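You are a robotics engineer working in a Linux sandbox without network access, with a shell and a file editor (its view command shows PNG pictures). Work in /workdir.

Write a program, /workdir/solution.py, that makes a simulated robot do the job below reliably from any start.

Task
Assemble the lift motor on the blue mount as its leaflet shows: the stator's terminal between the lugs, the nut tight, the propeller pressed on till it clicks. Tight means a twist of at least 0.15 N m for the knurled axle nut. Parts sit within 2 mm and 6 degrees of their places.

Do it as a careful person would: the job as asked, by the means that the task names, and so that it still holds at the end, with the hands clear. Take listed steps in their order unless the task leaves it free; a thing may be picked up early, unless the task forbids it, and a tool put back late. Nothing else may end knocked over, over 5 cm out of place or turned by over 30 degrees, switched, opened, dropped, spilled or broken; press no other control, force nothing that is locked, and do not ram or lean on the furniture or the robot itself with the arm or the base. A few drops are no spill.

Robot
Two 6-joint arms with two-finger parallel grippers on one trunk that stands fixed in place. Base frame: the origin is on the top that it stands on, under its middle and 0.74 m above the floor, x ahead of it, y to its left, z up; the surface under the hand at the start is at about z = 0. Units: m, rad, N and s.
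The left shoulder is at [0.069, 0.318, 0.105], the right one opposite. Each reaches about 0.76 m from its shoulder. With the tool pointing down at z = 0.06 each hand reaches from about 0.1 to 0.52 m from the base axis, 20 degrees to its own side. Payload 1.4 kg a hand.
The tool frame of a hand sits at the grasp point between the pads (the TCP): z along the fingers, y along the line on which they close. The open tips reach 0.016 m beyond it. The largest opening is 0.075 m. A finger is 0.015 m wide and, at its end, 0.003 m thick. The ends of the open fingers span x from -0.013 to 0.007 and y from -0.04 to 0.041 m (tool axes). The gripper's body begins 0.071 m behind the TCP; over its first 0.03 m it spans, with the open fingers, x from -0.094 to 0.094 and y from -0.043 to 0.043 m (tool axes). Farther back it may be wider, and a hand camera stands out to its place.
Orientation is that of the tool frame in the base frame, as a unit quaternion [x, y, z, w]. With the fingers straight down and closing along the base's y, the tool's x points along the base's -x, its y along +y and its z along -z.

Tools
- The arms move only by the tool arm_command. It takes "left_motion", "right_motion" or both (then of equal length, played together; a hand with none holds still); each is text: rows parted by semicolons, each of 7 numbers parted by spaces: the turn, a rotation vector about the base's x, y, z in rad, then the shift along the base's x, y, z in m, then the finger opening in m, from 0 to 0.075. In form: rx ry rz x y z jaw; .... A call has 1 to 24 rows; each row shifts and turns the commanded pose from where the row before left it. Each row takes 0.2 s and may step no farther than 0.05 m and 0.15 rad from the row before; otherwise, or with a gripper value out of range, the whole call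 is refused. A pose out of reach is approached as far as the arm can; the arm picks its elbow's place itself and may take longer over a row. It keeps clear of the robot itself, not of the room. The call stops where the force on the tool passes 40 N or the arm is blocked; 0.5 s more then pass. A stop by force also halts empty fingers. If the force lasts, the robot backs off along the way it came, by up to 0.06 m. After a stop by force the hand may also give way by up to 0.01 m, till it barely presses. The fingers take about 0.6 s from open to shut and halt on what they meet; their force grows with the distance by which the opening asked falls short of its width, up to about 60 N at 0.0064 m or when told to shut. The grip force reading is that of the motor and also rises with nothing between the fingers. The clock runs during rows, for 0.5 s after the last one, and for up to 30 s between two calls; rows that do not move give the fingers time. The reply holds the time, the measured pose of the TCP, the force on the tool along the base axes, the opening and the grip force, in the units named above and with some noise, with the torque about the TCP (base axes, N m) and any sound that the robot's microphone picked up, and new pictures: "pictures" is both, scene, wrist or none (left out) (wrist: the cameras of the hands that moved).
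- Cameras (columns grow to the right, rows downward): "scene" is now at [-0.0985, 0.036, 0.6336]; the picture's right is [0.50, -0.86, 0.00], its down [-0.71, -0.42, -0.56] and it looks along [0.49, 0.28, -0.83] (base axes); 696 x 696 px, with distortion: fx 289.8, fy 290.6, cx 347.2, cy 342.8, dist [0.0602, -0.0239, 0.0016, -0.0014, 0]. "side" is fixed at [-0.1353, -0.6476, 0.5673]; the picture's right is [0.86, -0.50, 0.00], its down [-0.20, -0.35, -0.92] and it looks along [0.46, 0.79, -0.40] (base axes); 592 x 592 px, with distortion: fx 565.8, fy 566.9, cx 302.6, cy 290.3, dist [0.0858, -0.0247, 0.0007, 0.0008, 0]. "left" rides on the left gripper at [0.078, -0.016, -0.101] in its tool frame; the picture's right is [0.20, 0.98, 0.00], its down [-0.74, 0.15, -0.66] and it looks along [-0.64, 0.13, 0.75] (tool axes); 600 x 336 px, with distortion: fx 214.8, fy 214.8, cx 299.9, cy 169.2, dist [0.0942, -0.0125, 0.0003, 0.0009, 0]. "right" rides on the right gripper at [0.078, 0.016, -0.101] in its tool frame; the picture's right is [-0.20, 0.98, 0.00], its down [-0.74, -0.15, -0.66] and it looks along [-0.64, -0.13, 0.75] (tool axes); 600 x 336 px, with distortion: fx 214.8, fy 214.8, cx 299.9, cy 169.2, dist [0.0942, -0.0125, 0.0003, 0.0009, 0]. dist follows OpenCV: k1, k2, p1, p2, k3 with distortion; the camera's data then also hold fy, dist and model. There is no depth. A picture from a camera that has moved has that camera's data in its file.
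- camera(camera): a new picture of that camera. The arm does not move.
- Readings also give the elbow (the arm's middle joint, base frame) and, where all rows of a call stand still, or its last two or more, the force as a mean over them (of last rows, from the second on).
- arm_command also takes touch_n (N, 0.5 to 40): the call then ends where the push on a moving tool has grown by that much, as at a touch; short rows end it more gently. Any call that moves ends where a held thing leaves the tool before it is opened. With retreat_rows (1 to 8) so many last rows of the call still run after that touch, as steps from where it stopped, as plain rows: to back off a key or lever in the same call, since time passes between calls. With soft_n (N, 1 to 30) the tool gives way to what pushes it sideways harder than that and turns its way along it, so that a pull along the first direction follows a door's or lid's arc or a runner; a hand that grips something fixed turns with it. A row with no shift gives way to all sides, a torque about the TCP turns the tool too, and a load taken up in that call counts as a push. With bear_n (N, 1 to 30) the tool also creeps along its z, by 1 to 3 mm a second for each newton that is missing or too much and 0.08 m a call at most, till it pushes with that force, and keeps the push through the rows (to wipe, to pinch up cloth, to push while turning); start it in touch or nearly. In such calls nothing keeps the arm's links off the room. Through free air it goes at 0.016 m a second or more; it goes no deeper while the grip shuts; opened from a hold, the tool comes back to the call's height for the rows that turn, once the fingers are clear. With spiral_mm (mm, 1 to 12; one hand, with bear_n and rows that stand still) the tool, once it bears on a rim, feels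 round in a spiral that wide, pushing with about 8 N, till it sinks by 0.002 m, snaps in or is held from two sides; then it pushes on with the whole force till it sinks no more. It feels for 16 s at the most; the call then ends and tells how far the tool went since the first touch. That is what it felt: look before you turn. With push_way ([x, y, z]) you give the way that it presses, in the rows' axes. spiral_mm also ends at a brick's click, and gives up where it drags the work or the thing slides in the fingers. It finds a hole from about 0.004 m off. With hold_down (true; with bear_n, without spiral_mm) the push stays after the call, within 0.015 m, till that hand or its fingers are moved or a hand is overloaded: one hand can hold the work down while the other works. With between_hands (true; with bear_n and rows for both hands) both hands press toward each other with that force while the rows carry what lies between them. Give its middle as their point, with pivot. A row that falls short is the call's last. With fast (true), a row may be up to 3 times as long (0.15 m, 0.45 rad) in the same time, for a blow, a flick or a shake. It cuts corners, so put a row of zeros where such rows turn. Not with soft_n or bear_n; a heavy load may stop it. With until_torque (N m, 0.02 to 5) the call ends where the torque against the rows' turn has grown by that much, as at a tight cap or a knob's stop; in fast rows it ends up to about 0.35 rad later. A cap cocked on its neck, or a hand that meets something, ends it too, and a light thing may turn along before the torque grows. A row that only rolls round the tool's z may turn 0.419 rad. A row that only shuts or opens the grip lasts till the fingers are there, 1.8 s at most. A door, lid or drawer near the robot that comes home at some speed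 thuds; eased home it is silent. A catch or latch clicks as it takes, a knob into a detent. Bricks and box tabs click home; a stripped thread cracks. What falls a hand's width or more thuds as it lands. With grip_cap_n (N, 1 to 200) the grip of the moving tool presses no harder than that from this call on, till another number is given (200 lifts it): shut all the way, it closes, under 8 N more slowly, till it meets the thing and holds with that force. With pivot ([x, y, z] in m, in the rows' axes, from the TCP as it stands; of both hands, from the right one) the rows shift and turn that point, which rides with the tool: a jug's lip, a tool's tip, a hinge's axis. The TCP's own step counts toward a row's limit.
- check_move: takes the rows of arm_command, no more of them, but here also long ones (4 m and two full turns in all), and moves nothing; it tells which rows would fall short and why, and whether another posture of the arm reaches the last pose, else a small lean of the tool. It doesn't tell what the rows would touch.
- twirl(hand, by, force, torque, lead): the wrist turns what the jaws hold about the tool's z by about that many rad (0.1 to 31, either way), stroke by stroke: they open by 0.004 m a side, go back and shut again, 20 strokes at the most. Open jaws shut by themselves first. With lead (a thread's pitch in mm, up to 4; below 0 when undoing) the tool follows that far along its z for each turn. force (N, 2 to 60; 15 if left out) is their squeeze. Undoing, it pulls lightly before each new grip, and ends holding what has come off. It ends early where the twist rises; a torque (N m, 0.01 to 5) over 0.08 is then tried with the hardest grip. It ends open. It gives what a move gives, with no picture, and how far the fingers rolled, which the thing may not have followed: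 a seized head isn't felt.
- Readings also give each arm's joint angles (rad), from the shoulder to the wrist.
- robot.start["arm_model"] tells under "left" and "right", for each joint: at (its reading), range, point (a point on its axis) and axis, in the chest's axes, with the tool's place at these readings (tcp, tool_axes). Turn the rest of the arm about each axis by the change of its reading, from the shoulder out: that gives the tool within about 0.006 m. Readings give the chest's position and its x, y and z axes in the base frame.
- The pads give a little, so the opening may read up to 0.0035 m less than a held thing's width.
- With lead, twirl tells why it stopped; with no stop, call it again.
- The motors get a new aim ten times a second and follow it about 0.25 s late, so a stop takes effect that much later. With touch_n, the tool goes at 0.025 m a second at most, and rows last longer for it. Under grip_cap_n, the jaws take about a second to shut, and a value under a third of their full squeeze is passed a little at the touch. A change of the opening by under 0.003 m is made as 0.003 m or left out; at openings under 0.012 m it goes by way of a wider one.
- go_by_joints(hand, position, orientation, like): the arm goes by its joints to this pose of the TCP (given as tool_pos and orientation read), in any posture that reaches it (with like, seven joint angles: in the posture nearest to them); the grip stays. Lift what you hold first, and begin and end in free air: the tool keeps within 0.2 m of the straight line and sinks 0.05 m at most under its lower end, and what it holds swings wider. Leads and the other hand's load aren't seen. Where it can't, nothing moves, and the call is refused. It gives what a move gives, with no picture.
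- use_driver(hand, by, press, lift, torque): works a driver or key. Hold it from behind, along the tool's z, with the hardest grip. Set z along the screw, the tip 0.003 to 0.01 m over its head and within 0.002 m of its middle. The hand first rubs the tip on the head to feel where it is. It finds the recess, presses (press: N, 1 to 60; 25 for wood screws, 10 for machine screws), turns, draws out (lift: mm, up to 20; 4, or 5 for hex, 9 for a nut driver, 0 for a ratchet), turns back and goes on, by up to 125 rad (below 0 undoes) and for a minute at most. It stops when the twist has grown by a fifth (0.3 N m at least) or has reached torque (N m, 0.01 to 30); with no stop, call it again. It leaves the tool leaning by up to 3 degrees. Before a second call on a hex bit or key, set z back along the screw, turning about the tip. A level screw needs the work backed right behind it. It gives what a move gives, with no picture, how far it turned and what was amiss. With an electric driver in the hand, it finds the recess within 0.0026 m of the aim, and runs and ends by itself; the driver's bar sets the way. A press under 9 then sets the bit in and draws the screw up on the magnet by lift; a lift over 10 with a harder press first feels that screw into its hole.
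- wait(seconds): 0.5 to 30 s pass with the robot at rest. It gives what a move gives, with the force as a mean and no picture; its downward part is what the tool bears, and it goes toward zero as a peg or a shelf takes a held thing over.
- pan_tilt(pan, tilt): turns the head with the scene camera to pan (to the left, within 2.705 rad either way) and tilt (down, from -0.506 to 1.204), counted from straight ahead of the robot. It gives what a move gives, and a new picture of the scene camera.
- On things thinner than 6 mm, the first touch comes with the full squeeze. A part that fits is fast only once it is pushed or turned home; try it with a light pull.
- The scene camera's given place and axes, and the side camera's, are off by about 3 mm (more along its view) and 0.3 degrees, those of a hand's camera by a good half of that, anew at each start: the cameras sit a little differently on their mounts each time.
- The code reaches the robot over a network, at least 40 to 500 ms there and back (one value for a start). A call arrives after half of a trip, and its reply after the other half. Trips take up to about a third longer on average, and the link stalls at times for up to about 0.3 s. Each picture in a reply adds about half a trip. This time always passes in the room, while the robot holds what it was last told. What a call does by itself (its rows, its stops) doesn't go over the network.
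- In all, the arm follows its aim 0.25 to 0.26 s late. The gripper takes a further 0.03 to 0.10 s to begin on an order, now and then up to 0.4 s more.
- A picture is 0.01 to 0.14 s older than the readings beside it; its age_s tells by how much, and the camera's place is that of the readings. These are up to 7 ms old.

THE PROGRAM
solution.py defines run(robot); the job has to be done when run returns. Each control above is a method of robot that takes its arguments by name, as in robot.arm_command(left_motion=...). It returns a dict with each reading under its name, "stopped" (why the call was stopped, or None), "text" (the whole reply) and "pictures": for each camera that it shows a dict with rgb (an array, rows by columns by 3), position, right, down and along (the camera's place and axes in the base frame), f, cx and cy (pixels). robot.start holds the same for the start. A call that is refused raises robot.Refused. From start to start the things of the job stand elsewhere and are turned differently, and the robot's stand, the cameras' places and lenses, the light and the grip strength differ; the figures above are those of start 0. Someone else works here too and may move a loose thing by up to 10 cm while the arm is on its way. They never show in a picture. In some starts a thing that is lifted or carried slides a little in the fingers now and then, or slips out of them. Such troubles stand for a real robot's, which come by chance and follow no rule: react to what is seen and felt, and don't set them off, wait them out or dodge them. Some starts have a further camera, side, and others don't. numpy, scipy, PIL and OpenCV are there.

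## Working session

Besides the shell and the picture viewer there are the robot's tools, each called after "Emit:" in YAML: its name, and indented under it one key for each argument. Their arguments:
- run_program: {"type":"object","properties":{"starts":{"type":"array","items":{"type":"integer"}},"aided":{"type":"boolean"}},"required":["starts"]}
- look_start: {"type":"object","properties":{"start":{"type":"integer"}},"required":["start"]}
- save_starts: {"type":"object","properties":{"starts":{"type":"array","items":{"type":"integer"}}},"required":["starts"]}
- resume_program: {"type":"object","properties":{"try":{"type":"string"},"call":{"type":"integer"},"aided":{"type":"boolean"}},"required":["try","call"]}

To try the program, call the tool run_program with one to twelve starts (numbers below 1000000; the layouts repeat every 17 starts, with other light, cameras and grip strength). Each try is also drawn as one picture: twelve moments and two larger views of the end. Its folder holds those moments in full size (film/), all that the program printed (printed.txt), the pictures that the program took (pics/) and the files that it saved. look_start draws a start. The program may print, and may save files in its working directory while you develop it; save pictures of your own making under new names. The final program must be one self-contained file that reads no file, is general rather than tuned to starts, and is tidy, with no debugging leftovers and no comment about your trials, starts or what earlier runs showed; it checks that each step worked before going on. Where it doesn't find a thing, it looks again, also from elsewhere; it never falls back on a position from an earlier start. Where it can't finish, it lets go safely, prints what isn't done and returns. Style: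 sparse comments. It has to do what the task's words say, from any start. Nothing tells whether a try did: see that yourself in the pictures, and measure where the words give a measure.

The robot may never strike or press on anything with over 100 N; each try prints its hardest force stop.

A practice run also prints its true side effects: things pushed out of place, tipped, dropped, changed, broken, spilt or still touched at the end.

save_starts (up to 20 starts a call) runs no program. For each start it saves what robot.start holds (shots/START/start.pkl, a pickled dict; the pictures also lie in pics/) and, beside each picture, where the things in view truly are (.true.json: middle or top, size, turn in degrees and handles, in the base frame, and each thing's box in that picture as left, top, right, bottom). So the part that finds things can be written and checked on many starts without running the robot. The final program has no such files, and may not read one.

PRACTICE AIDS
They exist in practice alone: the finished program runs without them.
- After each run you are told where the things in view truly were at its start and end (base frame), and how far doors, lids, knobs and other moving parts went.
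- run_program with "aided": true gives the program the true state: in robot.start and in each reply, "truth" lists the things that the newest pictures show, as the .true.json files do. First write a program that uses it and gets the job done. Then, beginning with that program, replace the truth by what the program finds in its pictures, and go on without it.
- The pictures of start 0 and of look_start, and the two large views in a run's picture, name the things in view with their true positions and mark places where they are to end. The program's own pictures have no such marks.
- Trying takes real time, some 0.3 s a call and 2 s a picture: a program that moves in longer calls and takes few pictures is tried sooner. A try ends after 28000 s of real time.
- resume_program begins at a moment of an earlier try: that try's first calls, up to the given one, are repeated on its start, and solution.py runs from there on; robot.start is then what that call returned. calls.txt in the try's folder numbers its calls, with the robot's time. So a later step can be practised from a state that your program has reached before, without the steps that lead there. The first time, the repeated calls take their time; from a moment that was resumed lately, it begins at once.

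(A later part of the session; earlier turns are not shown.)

```bash
cd /workdir; grep -E 'cal|inspect|measure' runs/015_start1/notes.txt | cut -c1-140; grep -E 'axle' runs/015_start1/notes.txt | awk '$1>400 && $1<440' | awk '!s[$1]++' | cut -c1-120; grep -E 'cal|inspect|measure' runs/015_start2/notes.txt | cut -c1-140; grep -E 'stroke' runs/015_start2/notes.txt | tail -5
```

```text
10 cal left [149, 162, 118, 101] [23.6 -31.3 17.8 -54.2 2.4 79.4 1.6 -0.3 1.4 -4.8 3.1 -0.5] [-0.9 -0.8 1.8]
19 cal right [143, 139, 149, 141] [-19.6 -14.1 39.3 2.4 -25.9 -2.0 -0.8 0.9 2.6 4.6 1.1 -0.2] [3.0 0.9 0.9]
22 inspect 0.833 0.962 [287.8 -109.2 20.0] None T(292 -103 z18-25 t0 y69.0)
25 measure 1.000 [288.5 -107.3 17.8] [0.4 0.3] None T(292 -103 z18-25 t0 y69.0)
27 measure 0.981 [288.4 -107.6 18.0] [0.3 0.5] None T(292 -103 z18-25 t0 y69.0)
29 measure 1.000 [288.4 -107.8 18.2] [0.1 0.5] None T(292 -103 z18-25 t0 y69.0)
53 inspect 0.842 0.885 [212.0 -140.2 23.3] None T(216 -134 z18-28 t0 y69.0)
56 measure 0.962 [213.0 -138.8 20.6] [-0.2 -0.0] None T(216 -134 z18-28 t0 y69.0)
58 measure 1.000 [213.5 -138.2 20.3] [-0.1 0.1] None T(216 -134 z18-28 t0 y69.0)
60 measure 0.885 [213.2 -138.6 21.0] [0.1 -0.1] None T(216 -134 z18-28 t0 y69.0)
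62 measure 0.808 [213.2 -137.5 21.0] [0.0 -0.0] None T(216 -134 z18-28 t0 y69.0)
100 inspect 0.816 1.000 [232.3 -88.2 20.7] None T(236 -82 z18-25 t0 y69.0)
103 measure 1.000 [232.5 -86.8 18.2] [-0.1 0.2] None T(236 -82 z18-25 t0 y69.0)
105 measure 1.000 [234.7 -87.0 17.7] [-0.3 -0.2] None T(236 -82 z18-25 t0 y69.0)
107 measure 1.000 [233.5 -87.2 19.0] [-0.6 -0.8] None T(236 -82 z18-25 t0 y69.0)
109 measure 1.000 [232.4 -86.8 19.0] [-1.0 -1.0] None T(236 -82 z18-25 t0 y69.0)
142 inspect 0.661 0.991 [282.4 -189.4 23.4] [-935.6 353.1 1.1] T(281 -182 z8-30 t0 y-111.0)
145 measure 0.858 [282.3 -188.4 23.5] [0.5 1.6] [-937.5 348.0 -0.1] T(281 -182 z8-30 t0 y-111.0)
147 measure 0.811 [281.6 -187.7 24.0] [1.5 2.0] [-936.8 350.0 0.7] T(281 -182 z8-30 t0 y-111.0)
171 inspect 0.907 1.000 [435.2 -73.9 21.1] None T(434 -67 z0-28 t0 y-126.0)
174 measure 0.969 [432.9 -71.5 22.9] [4.5 10.3] None T(434 -67 z0-28 t0 y-126.0)
176 measure 0.938 [432.2 -69.4 24.0] [3.6 5.4] None T(434 -67 z0-28 t0 y-126.0)
178 measure 0.812 [431.5 -69.5 23.6] [2.7 6.7] None T(434 -67 z0-28 t0 y-126.0)
180 measure 0.875 [431.3 -69.4 23.9] [6.8 5.5] None T(434 -67 z0-28 t0 y-126.0)
218 inspect 0.742 0.471 [354.5 -205.4 24.5] None T(363 -202 z8-27 t0 y-50.0)
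220 measure 0.429 [351.0 -205.7 25.6] [0.7 0.5] None T(363 -202 z8-27 t0 y-50.0)
222 measure 0.557 [351.1 -206.4 25.4] [1.7 0.6] None T(363 -202 z8-27 t0 y-50.0)
224 measure 0.486 [350.4 -205.9 24.6] [1.2 0.6] None T(363 -202 z8-27 t0 y-50.0)
226 measure 0.557 [349.3 -205.7 25.5] [1.9 0.9] None T(363 -202 z8-27 t0 y-50.0)
   ! 415 arm_command ['stopped in row 13 (left hand): the torque grew by the amount asked; the commanded pose is now the measured one']
   ! 431 arm_command ['stopped in row 9 (left hand): the torque grew by the amount asked; the commanded pose is now the measured one']
   ! 437 arm_command ['stopped in row 4 (left hand): the torque grew by the amount asked; the commanded pose is now the measured one']
443 inspect 0.779 0.786 [350.8 215.0 38.6] [-742.3 670.0 0.1] T(348 217 z0-40 t0 y49.0)
446 measure 0.656 [350.2 212.2 39.8] [-0.7 -0.8] [-787.9 615.8 -0.1] T(348 217 z0-40 t0 y49.0)
448 measure 0.734 [350.3 211.4 39.3] [-1.5 -1.7] [-789.6 613.6 -0.1] T(348 217 z0-40 t0 y49.0)
450 measure 0.622 [350.0 212.1 39.9] [-3.3 -2.5] [-800.2 599.7 -1.2] T(348 217 z0-40 t0 y49.0)
403 axle 0.443 [0.0 -0.0 80.7] None T(367 50 z61-80 t0 y19.0)
411 axle 0.529 [0.1 -0.1 80.0] None T(367 50 z60-79 t0 y-108.0)
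413 axle 0.443 [0.0 -0.0 79.5] None T(367 50 z60-79 t0 y-108.0)
419 axle 0.414 [0.0 0.0 80.1] None T(367 50 z60-79 t0 y-133.0)
427 axle 0.486 [0.0 -0.0 79.9] None T(367 50 z60-79 t0 y103.0)
435 axle 0.443 [0.0 -0.0 79.1] None T(367 50 z60-79 t0 y-20.0)
10 cal left [143, 144, 108, 90] [16.8 -44.3 26.5 -12.9 7.1 -15.4 1.4 0.3 5.1 1.0 -0.7 -0.1] [-0.2 2.3 0.2]
13 inspect 0.841 0.942 [255.8 178.2 22.9] None T(259 176 z18-25 t0 y62.0)
16 measure 1.000 [257.4 178.3 24.5] [-0.3 0.3] None T(259 176 z18-25 t0 y62.0)
18 measure 0.981 [257.3 177.3 25.4] [-0.2 0.7] None T(259 176 z18-25 t0 y62.0)
20 measure 1.000 [256.7 177.1 25.5] [-0.4 0.7] None T(259 176 z18-25 t0 y62.0)
56 inspect 0.819 0.692 [179.1 159.6 26.3] None T(181 156 z18-28 t0 y62.0)
59 measure 1.000 [180.0 159.8 27.4] [0.2 -0.1] None T(181 156 z18-28 t0 y62.0)
61 measure 0.885 [180.1 159.8 28.1] [-0.0 -0.0] None T(181 156 z18-28 t0 y62.0)
86 inspect 0.769 1.000 [200.5 205.6 24.0] None T(203 202 z18-25 t0 y61.0)
89 measure 1.000 [201.0 204.2 22.8] [0.0 0.0] None T(203 202 z18-25 t0 y61.0)
91 measure 0.981 [201.0 202.9 24.6] [0.6 0.6] None T(203 202 z18-25 t0 y61.0)
112 inspect 0.759 0.934 [243.5 109.9 32.9] None T(255 103 z8-30 t0 y61.0)
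114 inspect 0.741 0.991 [244.0 109.8 32.3] None T(255 103 z8-30 t0 y61.0)
116 inspect 0.679 0.877 [244.5 110.6 32.9] [867.6 -497.3 0.1] T(255 103 z8-30 t0 y61.0)
119 measure 0.906 [244.5 108.9 33.4] [2.0 2.1] [865.0 -501.8 -0.7] T(255 103 z8-30 t0 y61.0)
121 measure 0.830 [244.9 108.0 32.4] [6.7 3.7] [867.5 -497.4 -4.0] T(255 103 z8-30 t0 y61.0)
123 measure 0.821 [245.2 108.0 32.8] [8.4 5.7] [867.5 -497.4 -4.4] T(255 103 z8-30 t0 y61.0)
148 inspect 0.872 0.979 [110.5 42.0 28.2] None T(113 40 z0-28 t0 y-107.0)
151 measure 0.938 [111.6 42.4 29.6] [27.8 6.7] None T(113 40 z0-28 t0 y-107.0)
153 measure 0.896 [111.4 41.9 29.9] [26.0 7.5] None T(113 40 z0-28 t0 y-107.0)
174 inspect 0.664 0.714 [346.2 88.9 27.6] None T(351 89 z8-27 t0 y-148.0)
177 measure 0.714 [346.6 86.9 27.0] [-0.7 1.2] None T(351 89 z8-27 t0 y-148.0)
179 measure 0.757 [346.7 86.1 27.1] [-0.1 -0.1] None T(351 89 z8-27 t0 y-148.0)
181 measure 0.629 [346.9 86.6 27.0] [-0.2 -0.3] None T(351 89 z8-27 t0 y-148.0)
   ! 321 arm_command ['stopped in row 16 (left hand): the torque grew by the amount asked; the commanded pose is now the measured one']
   ! 327 arm_command ['stopped in row 4 (left hand): the torque grew by the amount asked; the commanded pose is now the measured one']
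345 inspect 0.723 0.786 [316.0 386.6 40.0] [-786.6 617.5 0.6] T(318 389 z0-40 t0 y54.0)
348 measure 0.638 [316.4 384.9 41.0] [0.8 -0.2] [-759.3 650.7 0.7] T(318 389 z0-40 t0 y54.0)
350 measure 0.500 [316.2 384.8 42.2] [1.0 0.5] [-758.8 651.4 0.4] T(318 389 z0-40 t0 y54.0)
297 stroke [0.0 -0.0 80.7] -0.930 0.040 [2.8 -1.5 1.6] 0
305 stroke [-0.1 -0.0 80.2] -0.929 0.090 [1.7 -0.7 0.8] 0
315 stroke [0.1 -0.0 79.8] -0.922 0.120 [4.0 -0.8 2.5] 0
321 stroke [0.0 -0.0 79.2] 0.485 -0.030 [0.6 0.8 -0.5] 1
327 stroke [0.0 -0.0 79.4] 0.969 -0.040 [0.3 0.5 0.5] 2
```

```bash
cd /workdir; ls dev runs; wc -l dev/p*.py; cat dev/mk.sh
```

```text
dev:
ba.py
base0.py
base1.py
dbg.py
e1.py
e2.py
e3.py
e4.py
e5.py
e6.py
e7.py
e8.py
kin.py
lib.py
mk.sh
mont.py
p1_core.py
p2_arm.py
p3_vis.py
p4_cal.py
p5_part.py
p6_spot.py
p7_plan.py
p8_job.py
plot.py
start8_0.pkl
summ.py
vis0.py
x6.py

runs:
002_start1
003_start1
004_start1
005_start3
006_start2
006_start8
007_start8
008_start0
009_start0
010_start0
011_start0
012_start0
013_start0
014_start0
014_start1
015_start1
015_start2
  177 dev/p1_core.py
  194 dev/p2_arm.py
  150 dev/p3_vis.py
   29 dev/p4_cal.py
  156 dev/p5_part.py
  100 dev/p6_spot.py
  113 dev/p7_plan.py
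  583 dev/p8_job.py
   13 dev/plot.py
 1515 total
#!/bin/sh
cd /workdir/dev; cat p[0-9]*.py dbg.py "$@" > ../solution.py; python -m py_compile ../solution.py; rm -rf ../__pycache__
```

```bash
cd /workdir; cat dev/p1_core.py dev/p2_arm.py
```

```text
"""Assemble the lift motor: bearing, spacer, bearing, stator, bell, nut, propeller."""
import functools
from contextlib import suppress

import cv2
import numpy as np
from scipy.ndimage import map_coordinates, uniform_filter1d
from scipy.optimize import least_squares
from scipy.spatial.transform import Rotation

UP = np.array([0.0, 0.0, 1.0])
DOWN = np.diag([-1.0, 1.0, -1.0])
OPEN = 0.075
norm = np.linalg.norm
# A finger's corners in tool axes, with y counted outward from its pad.
FINGER = np.array([(x, y, z) for z, back, thick in ((0.0165, -0.004, 0.003), (-0.015, -0.022, 0.010),
                                                    (-0.052, -0.042, 0.027), (-0.075, -0.06, 0.027))
                   for x in (0.0075, back) for y in (0, thick)])
# The underside of the gripper's body, and the camera.
HAND = np.array([(x, y, -0.071) for x in np.linspace(-0.094, 0.02, 5) for y in (-0.043, 0, 0.043)]
                + [(x, y, z) for x, z in ((0.06, -0.09), (0.094, -0.085), (0.11, -0.105)) for y in (-0.035, 0, 0.035)])


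class Mishap(Exception):
    """Something went wrong that is worth another try."""


class Trouble(Exception):
    """The job can't go on."""


def rot(vector):
    return cv2.Rodrigues(np.asarray(vector, float))[0]


def rotvec(matrix):
    return Rotation.from_matrix(matrix).as_rotvec()


def wrap(angle, period=2 * np.pi):
    return (angle + period / 2) % period - period / 2


def flat(angle):
    return np.stack([np.cos(angle), np.sin(angle), 0 * angle], -1)


def bearing_of(vector):
    return np.arctan2(vector[1], vector[0])


def attitude(heading, pitch):
    """Tool axes: the camera faces `heading` and the fingers lean that way by `pitch`."""
    return rot(heading * UP) @ rot([0, -pitch, 0]) @ DOWN


def heading_of(R):
    return bearing_of(np.cross(R[:, 1], UP))


def tilted(axis):
    """The least turn that takes the vertical to this axis."""
    return rot(np.cross(UP, axis) / np.sinc(np.arccos(min(axis[2], 1.0)) / np.pi))


def fingers(gap):
    return [(FINGER + [0, gap / 2, 0]) * [1, side, 1] for side in (1, -1)]


def hand_points(gap):
    return np.concatenate([HAND] + [np.linspace(finger[:-4], finger[4:], 4).reshape(-1, 3) for finger in fingers(gap)])


def sample(image, uv):
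    if image.ndim == 3:
        return np.stack([sample(layer, uv) for layer in np.moveaxis(image, 2, 0)], -1)
    return map_coordinates(image, [uv[..., 1], uv[..., 0]], order=1, mode="nearest")


def blur(image, sigma):
    return cv2.GaussianBlur(image, (0, 0), sigma)


class Chain:
    """Kinematics of one arm."""

    def __init__(self, start, side):
        model = start["arm_model"][side]
        self.used = [i for i, axis in enumerate(model["axis"]) if norm(axis) > 0.5]
        chest = np.array(start["chest position"])
        self.at = np.array(model["at"])[self.used]
        self.limits = np.array(model["range"])[self.used]
        self.points = np.array(model["point"])[self.used] + chest
        axes = np.array(model["axis"])[self.used]
        self.axes = axes / norm(axes, axis=1)[:, None]
        self.tcp = np.array(model["tcp"]) + chest
        self.tool = Rotation.from_matrix(np.array(model["tool_axes"]).T).as_matrix()

    def links(self, q):
        R, t, axes, points = np.eye(3), np.zeros(3), [], []
        for axis, point, angle in zip(self.axes, self.points, q - self.at):
            axes.append(R @ axis)
            points.append(R @ point + t)
            R = R @ rot(axis * angle)
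            t = points[-1] - R @ point
        return R @ self.tcp + t, R @ self.tool, np.array(axes), np.array(points)

    def pose(self, q):
        return self.links(q)[:2]

    def jacobian(self, q, point=None):
        p, _, axes, points = self.links(q)
        return np.vstack([np.cross(axes, (p if point is None else point) - points).T, axes.T])

    def solve(self, p, R, q):
        for _ in range(30):
            here, turned, axes, points = self.links(q)
            miss = np.r_[p - here, rotvec(R @ turned.T)]
            if np.abs(miss).max() < 3e-5:
                return q
            J = np.vstack([np.cross(axes, here - points).T, axes.T])
            step = np.linalg.solve(J.T @ J + 1e-5 * np.eye(6), J.T @ miss)
            q = q + step * min(1.0, 0.5 / np.abs(step).max())
        return None

    def loads(self, q):
        """Rough gravity torque on each joint, in N m."""
        p, _, axes, points = self.links(q)
        masses = [(2, 1.4, (points[1] + points[2]) / 2), (3, 1.0, (points[2] + 2 * points[3]) / 3),
                  (5, 0.9, (points[5] + p) / 2 + (points[5] - p) * 0.4)]
        torque = np.zeros(6)
        for n, mass, centre in masses:
            torque[:n] += (np.cross(centre - points[:n], -9.81 * mass * UP) * axes[:n]).sum(1)
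        return torque


class View:
    """A picture and the camera that took it."""

    def __init__(self, picture):
        self.rgb = picture["rgb"]
        self.t = np.array(picture["position"], float)
        axes = np.array([picture["right"], picture["down"], picture["along"]]).T
        self.R = Rotation.from_matrix(axes).as_matrix()
        self.K = np.array([[picture["f"], 0, picture["cx"]],
                           [0, picture.get("fy", picture["f"]), picture["cy"]], [0, 0, 1]])
        self.dist = np.array(picture.get("dist", np.zeros(5)), float)
        self.hidden = np.zeros(self.rgb.shape[:2], np.float32)
        self.cache = {}

    def project(self, points):
        local = (np.asarray(points) - self.t) @ self.R
        depth = np.maximum(local[..., 2], 1e-3)
        x, y = local[..., 0] / depth, local[..., 1] / depth
        r2 = np.minimum(x * x + y * y, 3.0)
        k1, k2, p1, p2, k3 = self.dist
        gain = 1 + r2 * (k1 + r2 * (k2 + r2 * k3))
        u = x * gain + 2 * p1 * x * y + p2 * (r2 + 2 * x * x)
        v = y * gain + p1 * (r2 + 2 * y * y) + 2 * p2 * x * y
        return np.stack([u * self.K[0, 0] + self.K[0, 2], v * self.K[1, 1] + self.K[1, 2]], -1)

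    def rays(self, uv):
        plain = cv2.undistortPoints(np.array(uv, float).reshape(-1, 1, 2), self.K, self.dist).reshape(-1, 2)
        return np.c_[plain, np.ones(len(plain))] @ self.R.T

    def ground(self, uv, z):
        rays = self.rays(uv)
        return self.t + rays * ((z - self.t[2]) / np.minimum(rays[:, 2:], -1e-3))

    def shows(self, uv, margin=4):
        height, width = self.rgb.shape[:2]
        return ((uv[..., 0] > margin) & (uv[..., 0] < width - 1 - margin) & (uv[..., 1] > margin)
                & (uv[..., 1] < height - 1 - margin) & (sample(self.hidden, uv) < 0.5))

    def hide(self, points):
        """Mark the outline of a convex body as hiding what lies behind it."""
        cv2.fillConvexPoly(self.hidden, cv2.convexHull(self.project(points).round().astype(np.int32)), 1.0)


class Arm:
    """One arm. Poses are true ones: the readings plus errors learnt from views of the mount."""
    # Six joint offsets, the sag of three joints under load, and a shift of the whole arm.
    ERROR_SPREAD = np.array([0.04] * 6 + [0.002, 0.003, 0.008] + [0.004, 0.004, 0.001])
    STIFFNESS = np.array([80, 80, 80, 10, 10, 10])

    def __init__(self, robot, side):
        self.robot, self.side = robot, side
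        self.chain = Chain(robot.start, side)
        self.base = self.chain.points[0] * [1, 1, 0]
        self.read(robot.start)
        self.jaw = OPEN
        self.command = self.q
        self.bias = np.zeros(6)
        self.errors = np.zeros(12)
        self.sightings = []
        self.lens_shift = np.zeros(3)
        self.middle = 0.0
        self.heard = ""
        view = View(robot.start["pictures"][side])
        self.lens_R = self.chain.tool.T @ view.R
        self.lens_t = self.chain.tool.T @ (view.t - self.chain.tcp)

    def reading(self, name):
        return np.array(self.reply[f"{self.side}_{name}"])

    def read(self, reply):
        self.reply = reply
        self.q = self.reading("joint angles")[self.chain.used]

    @property
    def gap(self):
        return float(self.reading("finger_gap"))

    def bent(self, q):
        return q + self.errors[:6] + np.r_[0, self.errors[6:9], 0, 0] * self.chain.loads(q)

    def pose(self, q=None):
        p, R = self.chain.pose(self.bent(self.q if q is None else q))
        return p + self.errors[9:], R

    def eye(self, q=None):
        p, R = self.pose(q)
        return p + R @ (self.lens_t + self.lens_shift), R @ self.lens_R

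    def tool(self, view):
        """The tool's pose that goes with a view's."""
        R = view.R @ self.lens_R.T
        return view.t - R @ (self.lens_t + self.lens_shift), R

    def learn(self, view, point, weight):
        """Fit the errors to one more view. `weight` tells how well its pose is known, taken about `point`."""
        self.sightings.append((view.q, view.t, view.R, point, weight))

        def residuals(errors):
            self.errors, misses = errors, []
            for q, t, R, pivot, weight in self.sightings:
                eye, axes = self.eye(q)
                turn = axes @ R.T
                misses.append(weight @ np.r_[eye + turn @ (pivot - t) - pivot, rotvec(turn)])
            return np.concatenate(misses)

        self.errors = refine(residuals, self.errors, np.zeros(12), self.ERROR_SPREAD, 1.0, robust=False)[0]

    def outward(self, p):
        return bearing_of(p - self.base)

    def solve(self, p, R, seed=None):
        """Motor angles for a true pose, or None if it is out of reach."""
        if seed is None:
            seed = self.chain.at.copy()
            seed[0] += self.chain.axes[0, 2] * wrap(self.outward(p) - self.outward(self.chain.tcp))
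            seed[5] = self.chain.axes[5, 2] * wrap(heading_of(R) - self.outward(p))
        true = self.chain.solve(p - self.errors[9:], R, seed)
        if true is None:
            return None
        q = true - (self.bent(true) - true)
        return q if self.slack(q) > 0 else None

    def slack(self, q):
        low, high = self.chain.limits.T
        return min((q - low).min() - 0.05, (high - q).min() - 0.05, q[2] - 0.25)

    def lean(self, p, R, seed=None):
        """Like solve, but lets the fingers lean outward as far as it takes."""
        axis = np.cross(flat(self.outward(p)), UP)
        for angle in np.arange(0, 1.0, 0.04):
            q = self.solve(p, rot(axis * angle) @ R, seed)
            if q is not None:
                return q
        raise Mishap(f"the {self.side} arm can't reach {p.round(3)}")

    def band(self, q):
        """How far each joint trails its command through friction."""
        shoulder = 0.009 + 0.0022 * abs(self.chain.loads(q)[1])
        return np.array([0.0045, shoulder, 0.020, 0.013, 0.013, 0.012])

    def send(self, commands, **options):
        rows = []
        p0, R0 = self.chain.pose(self.command)
        for command in commands:
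            p1, R1 = self.chain.pose(command)
            turn, shift = rotvec(R1 @ R0.T), p1 - p0
            n = int(max(norm(turn) / 0.148, norm(shift) / 0.049)) + 1
            rows += [" ".join(f"{v:.6f}" for v in [*turn / n, *shift / n, self.jaw])] * n
            p0, R0 = p1, R1
        for i in range(0, len(rows), 24):
            self.read(self.robot.arm_command(**{self.side + "_motion": "; ".join(rows[i:i + 24])}, **options))
            self.heard += str(self.reply.get("heard", ""))
            if self.reply["stopped"] or "out of reach" in self.reply["text"]:
                self.command = self.q
                return False
        self.command = commands[-1]
        return True

    def follow(self, path, rest=1, free=True, **options):
        """Run through motor angles, leading each joint by its friction."""
        start = last = self.q
        lead = np.clip((self.command - start - self.bias) / self.band(start), -1, 1)
        commands = []
        for q in path:
            lead = np.where(np.abs(q - last) > 4e-4, np.sign(q - last), lead * 0.5)
            commands.append(q + self.bias + lead * self.band(q))
            last = q
        done = self.send(commands + commands[-1:] * rest, **options)
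        if done and free and np.abs(last - self.q).max() < 0.05:
            moved = (np.abs(lead) == 1) & (lead * (self.q - start) > -0.002)
            self.bias += np.where(moved, np.clip(last - self.q, -0.02, 0.02) * 0.6, 0)
        return done

    def line(self, p, R, step, twist):
        """Motor angles along a path that curves round the arm's base."""
        p0, R0 = self.pose()
        a0, a1 = self.outward(p0), self.outward(p)
        r0, r1 = norm((p0 - self.base)[:2]), norm((p - self.base)[:2])
        rolls, tilts = [], []
        for angle, axes in ((a0, R0), (a1, R)):
            heading = heading_of(axes)
            rolls.append(wrap(heading - angle))
            tilts.append(rotvec(rot(-heading * UP) @ axes @ DOWN))
        swing = wrap(a1 - a0)
        length = norm([swing * (r0 + r1) / 2, r1 - r0, p[2] - p0[2]])
        turn = abs(swing + rolls[1] - rolls[0]) + norm(tilts[1] - tilts[0])
        n = int(max(length / step, turn / twist)) + 1
        path, q = [], self.q
        for s in np.arange(1, n + 1) / n:
            angle = a0 + s * swing
            point = self.base + flat(angle) * (r0 + s * (r1 - r0)) + UP * (p0[2] + s * (p[2] - p0[2]))
            heading = angle + rolls[0] + s * (rolls[1] - rolls[0])
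            q = self.lean(point, rot(heading * UP) @ rot(tilts[0] + s * (tilts[1] - tilts[0])) @ DOWN, q)
            path.append(q)
        return path

    def move(self, p, R, step=0.03, twist=0.13, **options):
        return self.follow(self.line(np.asarray(p, float), R, step, twist), **options)

    def levers(self, point):
        """How far a point of the tool moves for each joint's turn."""
        return self.chain.jacobian(self.bent(self.q), point - self.errors[9:])[:3]

    def nudge(self, point, shift):
        """Shift a point of the tool a little, with few joints: the wrist's are the finest."""
        level = abs(shift[2]) < 0.002
        joints, step = [3, 4] if level else [1, 3, 4], np.zeros(6)
        step[joints] = np.linalg.solve(self.levers(point)[:len(joints), joints], shift[:len(joints)])
        return self.follow([self.q + step], rest=2)

    def press(self, point, force):
        """Push straight down at a point of the tool."""
        give = -self.levers(point)[2] / self.STIFFNESS
        return self.follow([self.q + give * f for f in np.linspace(max(force - 6, 1), force, 3)], rest=2, free=False)

    def relax(self):
        self.send([self.q + self.bias] * 2)

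    def grip(self, opening):
        self.jaw = float(np.clip(opening, 0, OPEN))
        self.send([self.command] * 2)

    def look(self):
        view = View(self.robot.camera(camera=self.side)["pictures"][self.side])
        tool_R = view.R @ self.lens_R.T
        self.q = view.q = self.chain.solve(view.t - tool_R @ self.lens_t, tool_R, self.q)
        return self.mask(view)

    def mask(self, view):
        view.t, view.R = self.lens_t + self.lens_shift, self.lens_R
        palm = np.array([(x, y, z) for x in (0.01, -0.05) for y in (-0.045, 0.045) for z in (-0.06, -0.1)])
        for body in fingers(self.gap) + [palm]:
            view.hide(body)
        view.t, view.R = self.eye(view.q)
        return view
```

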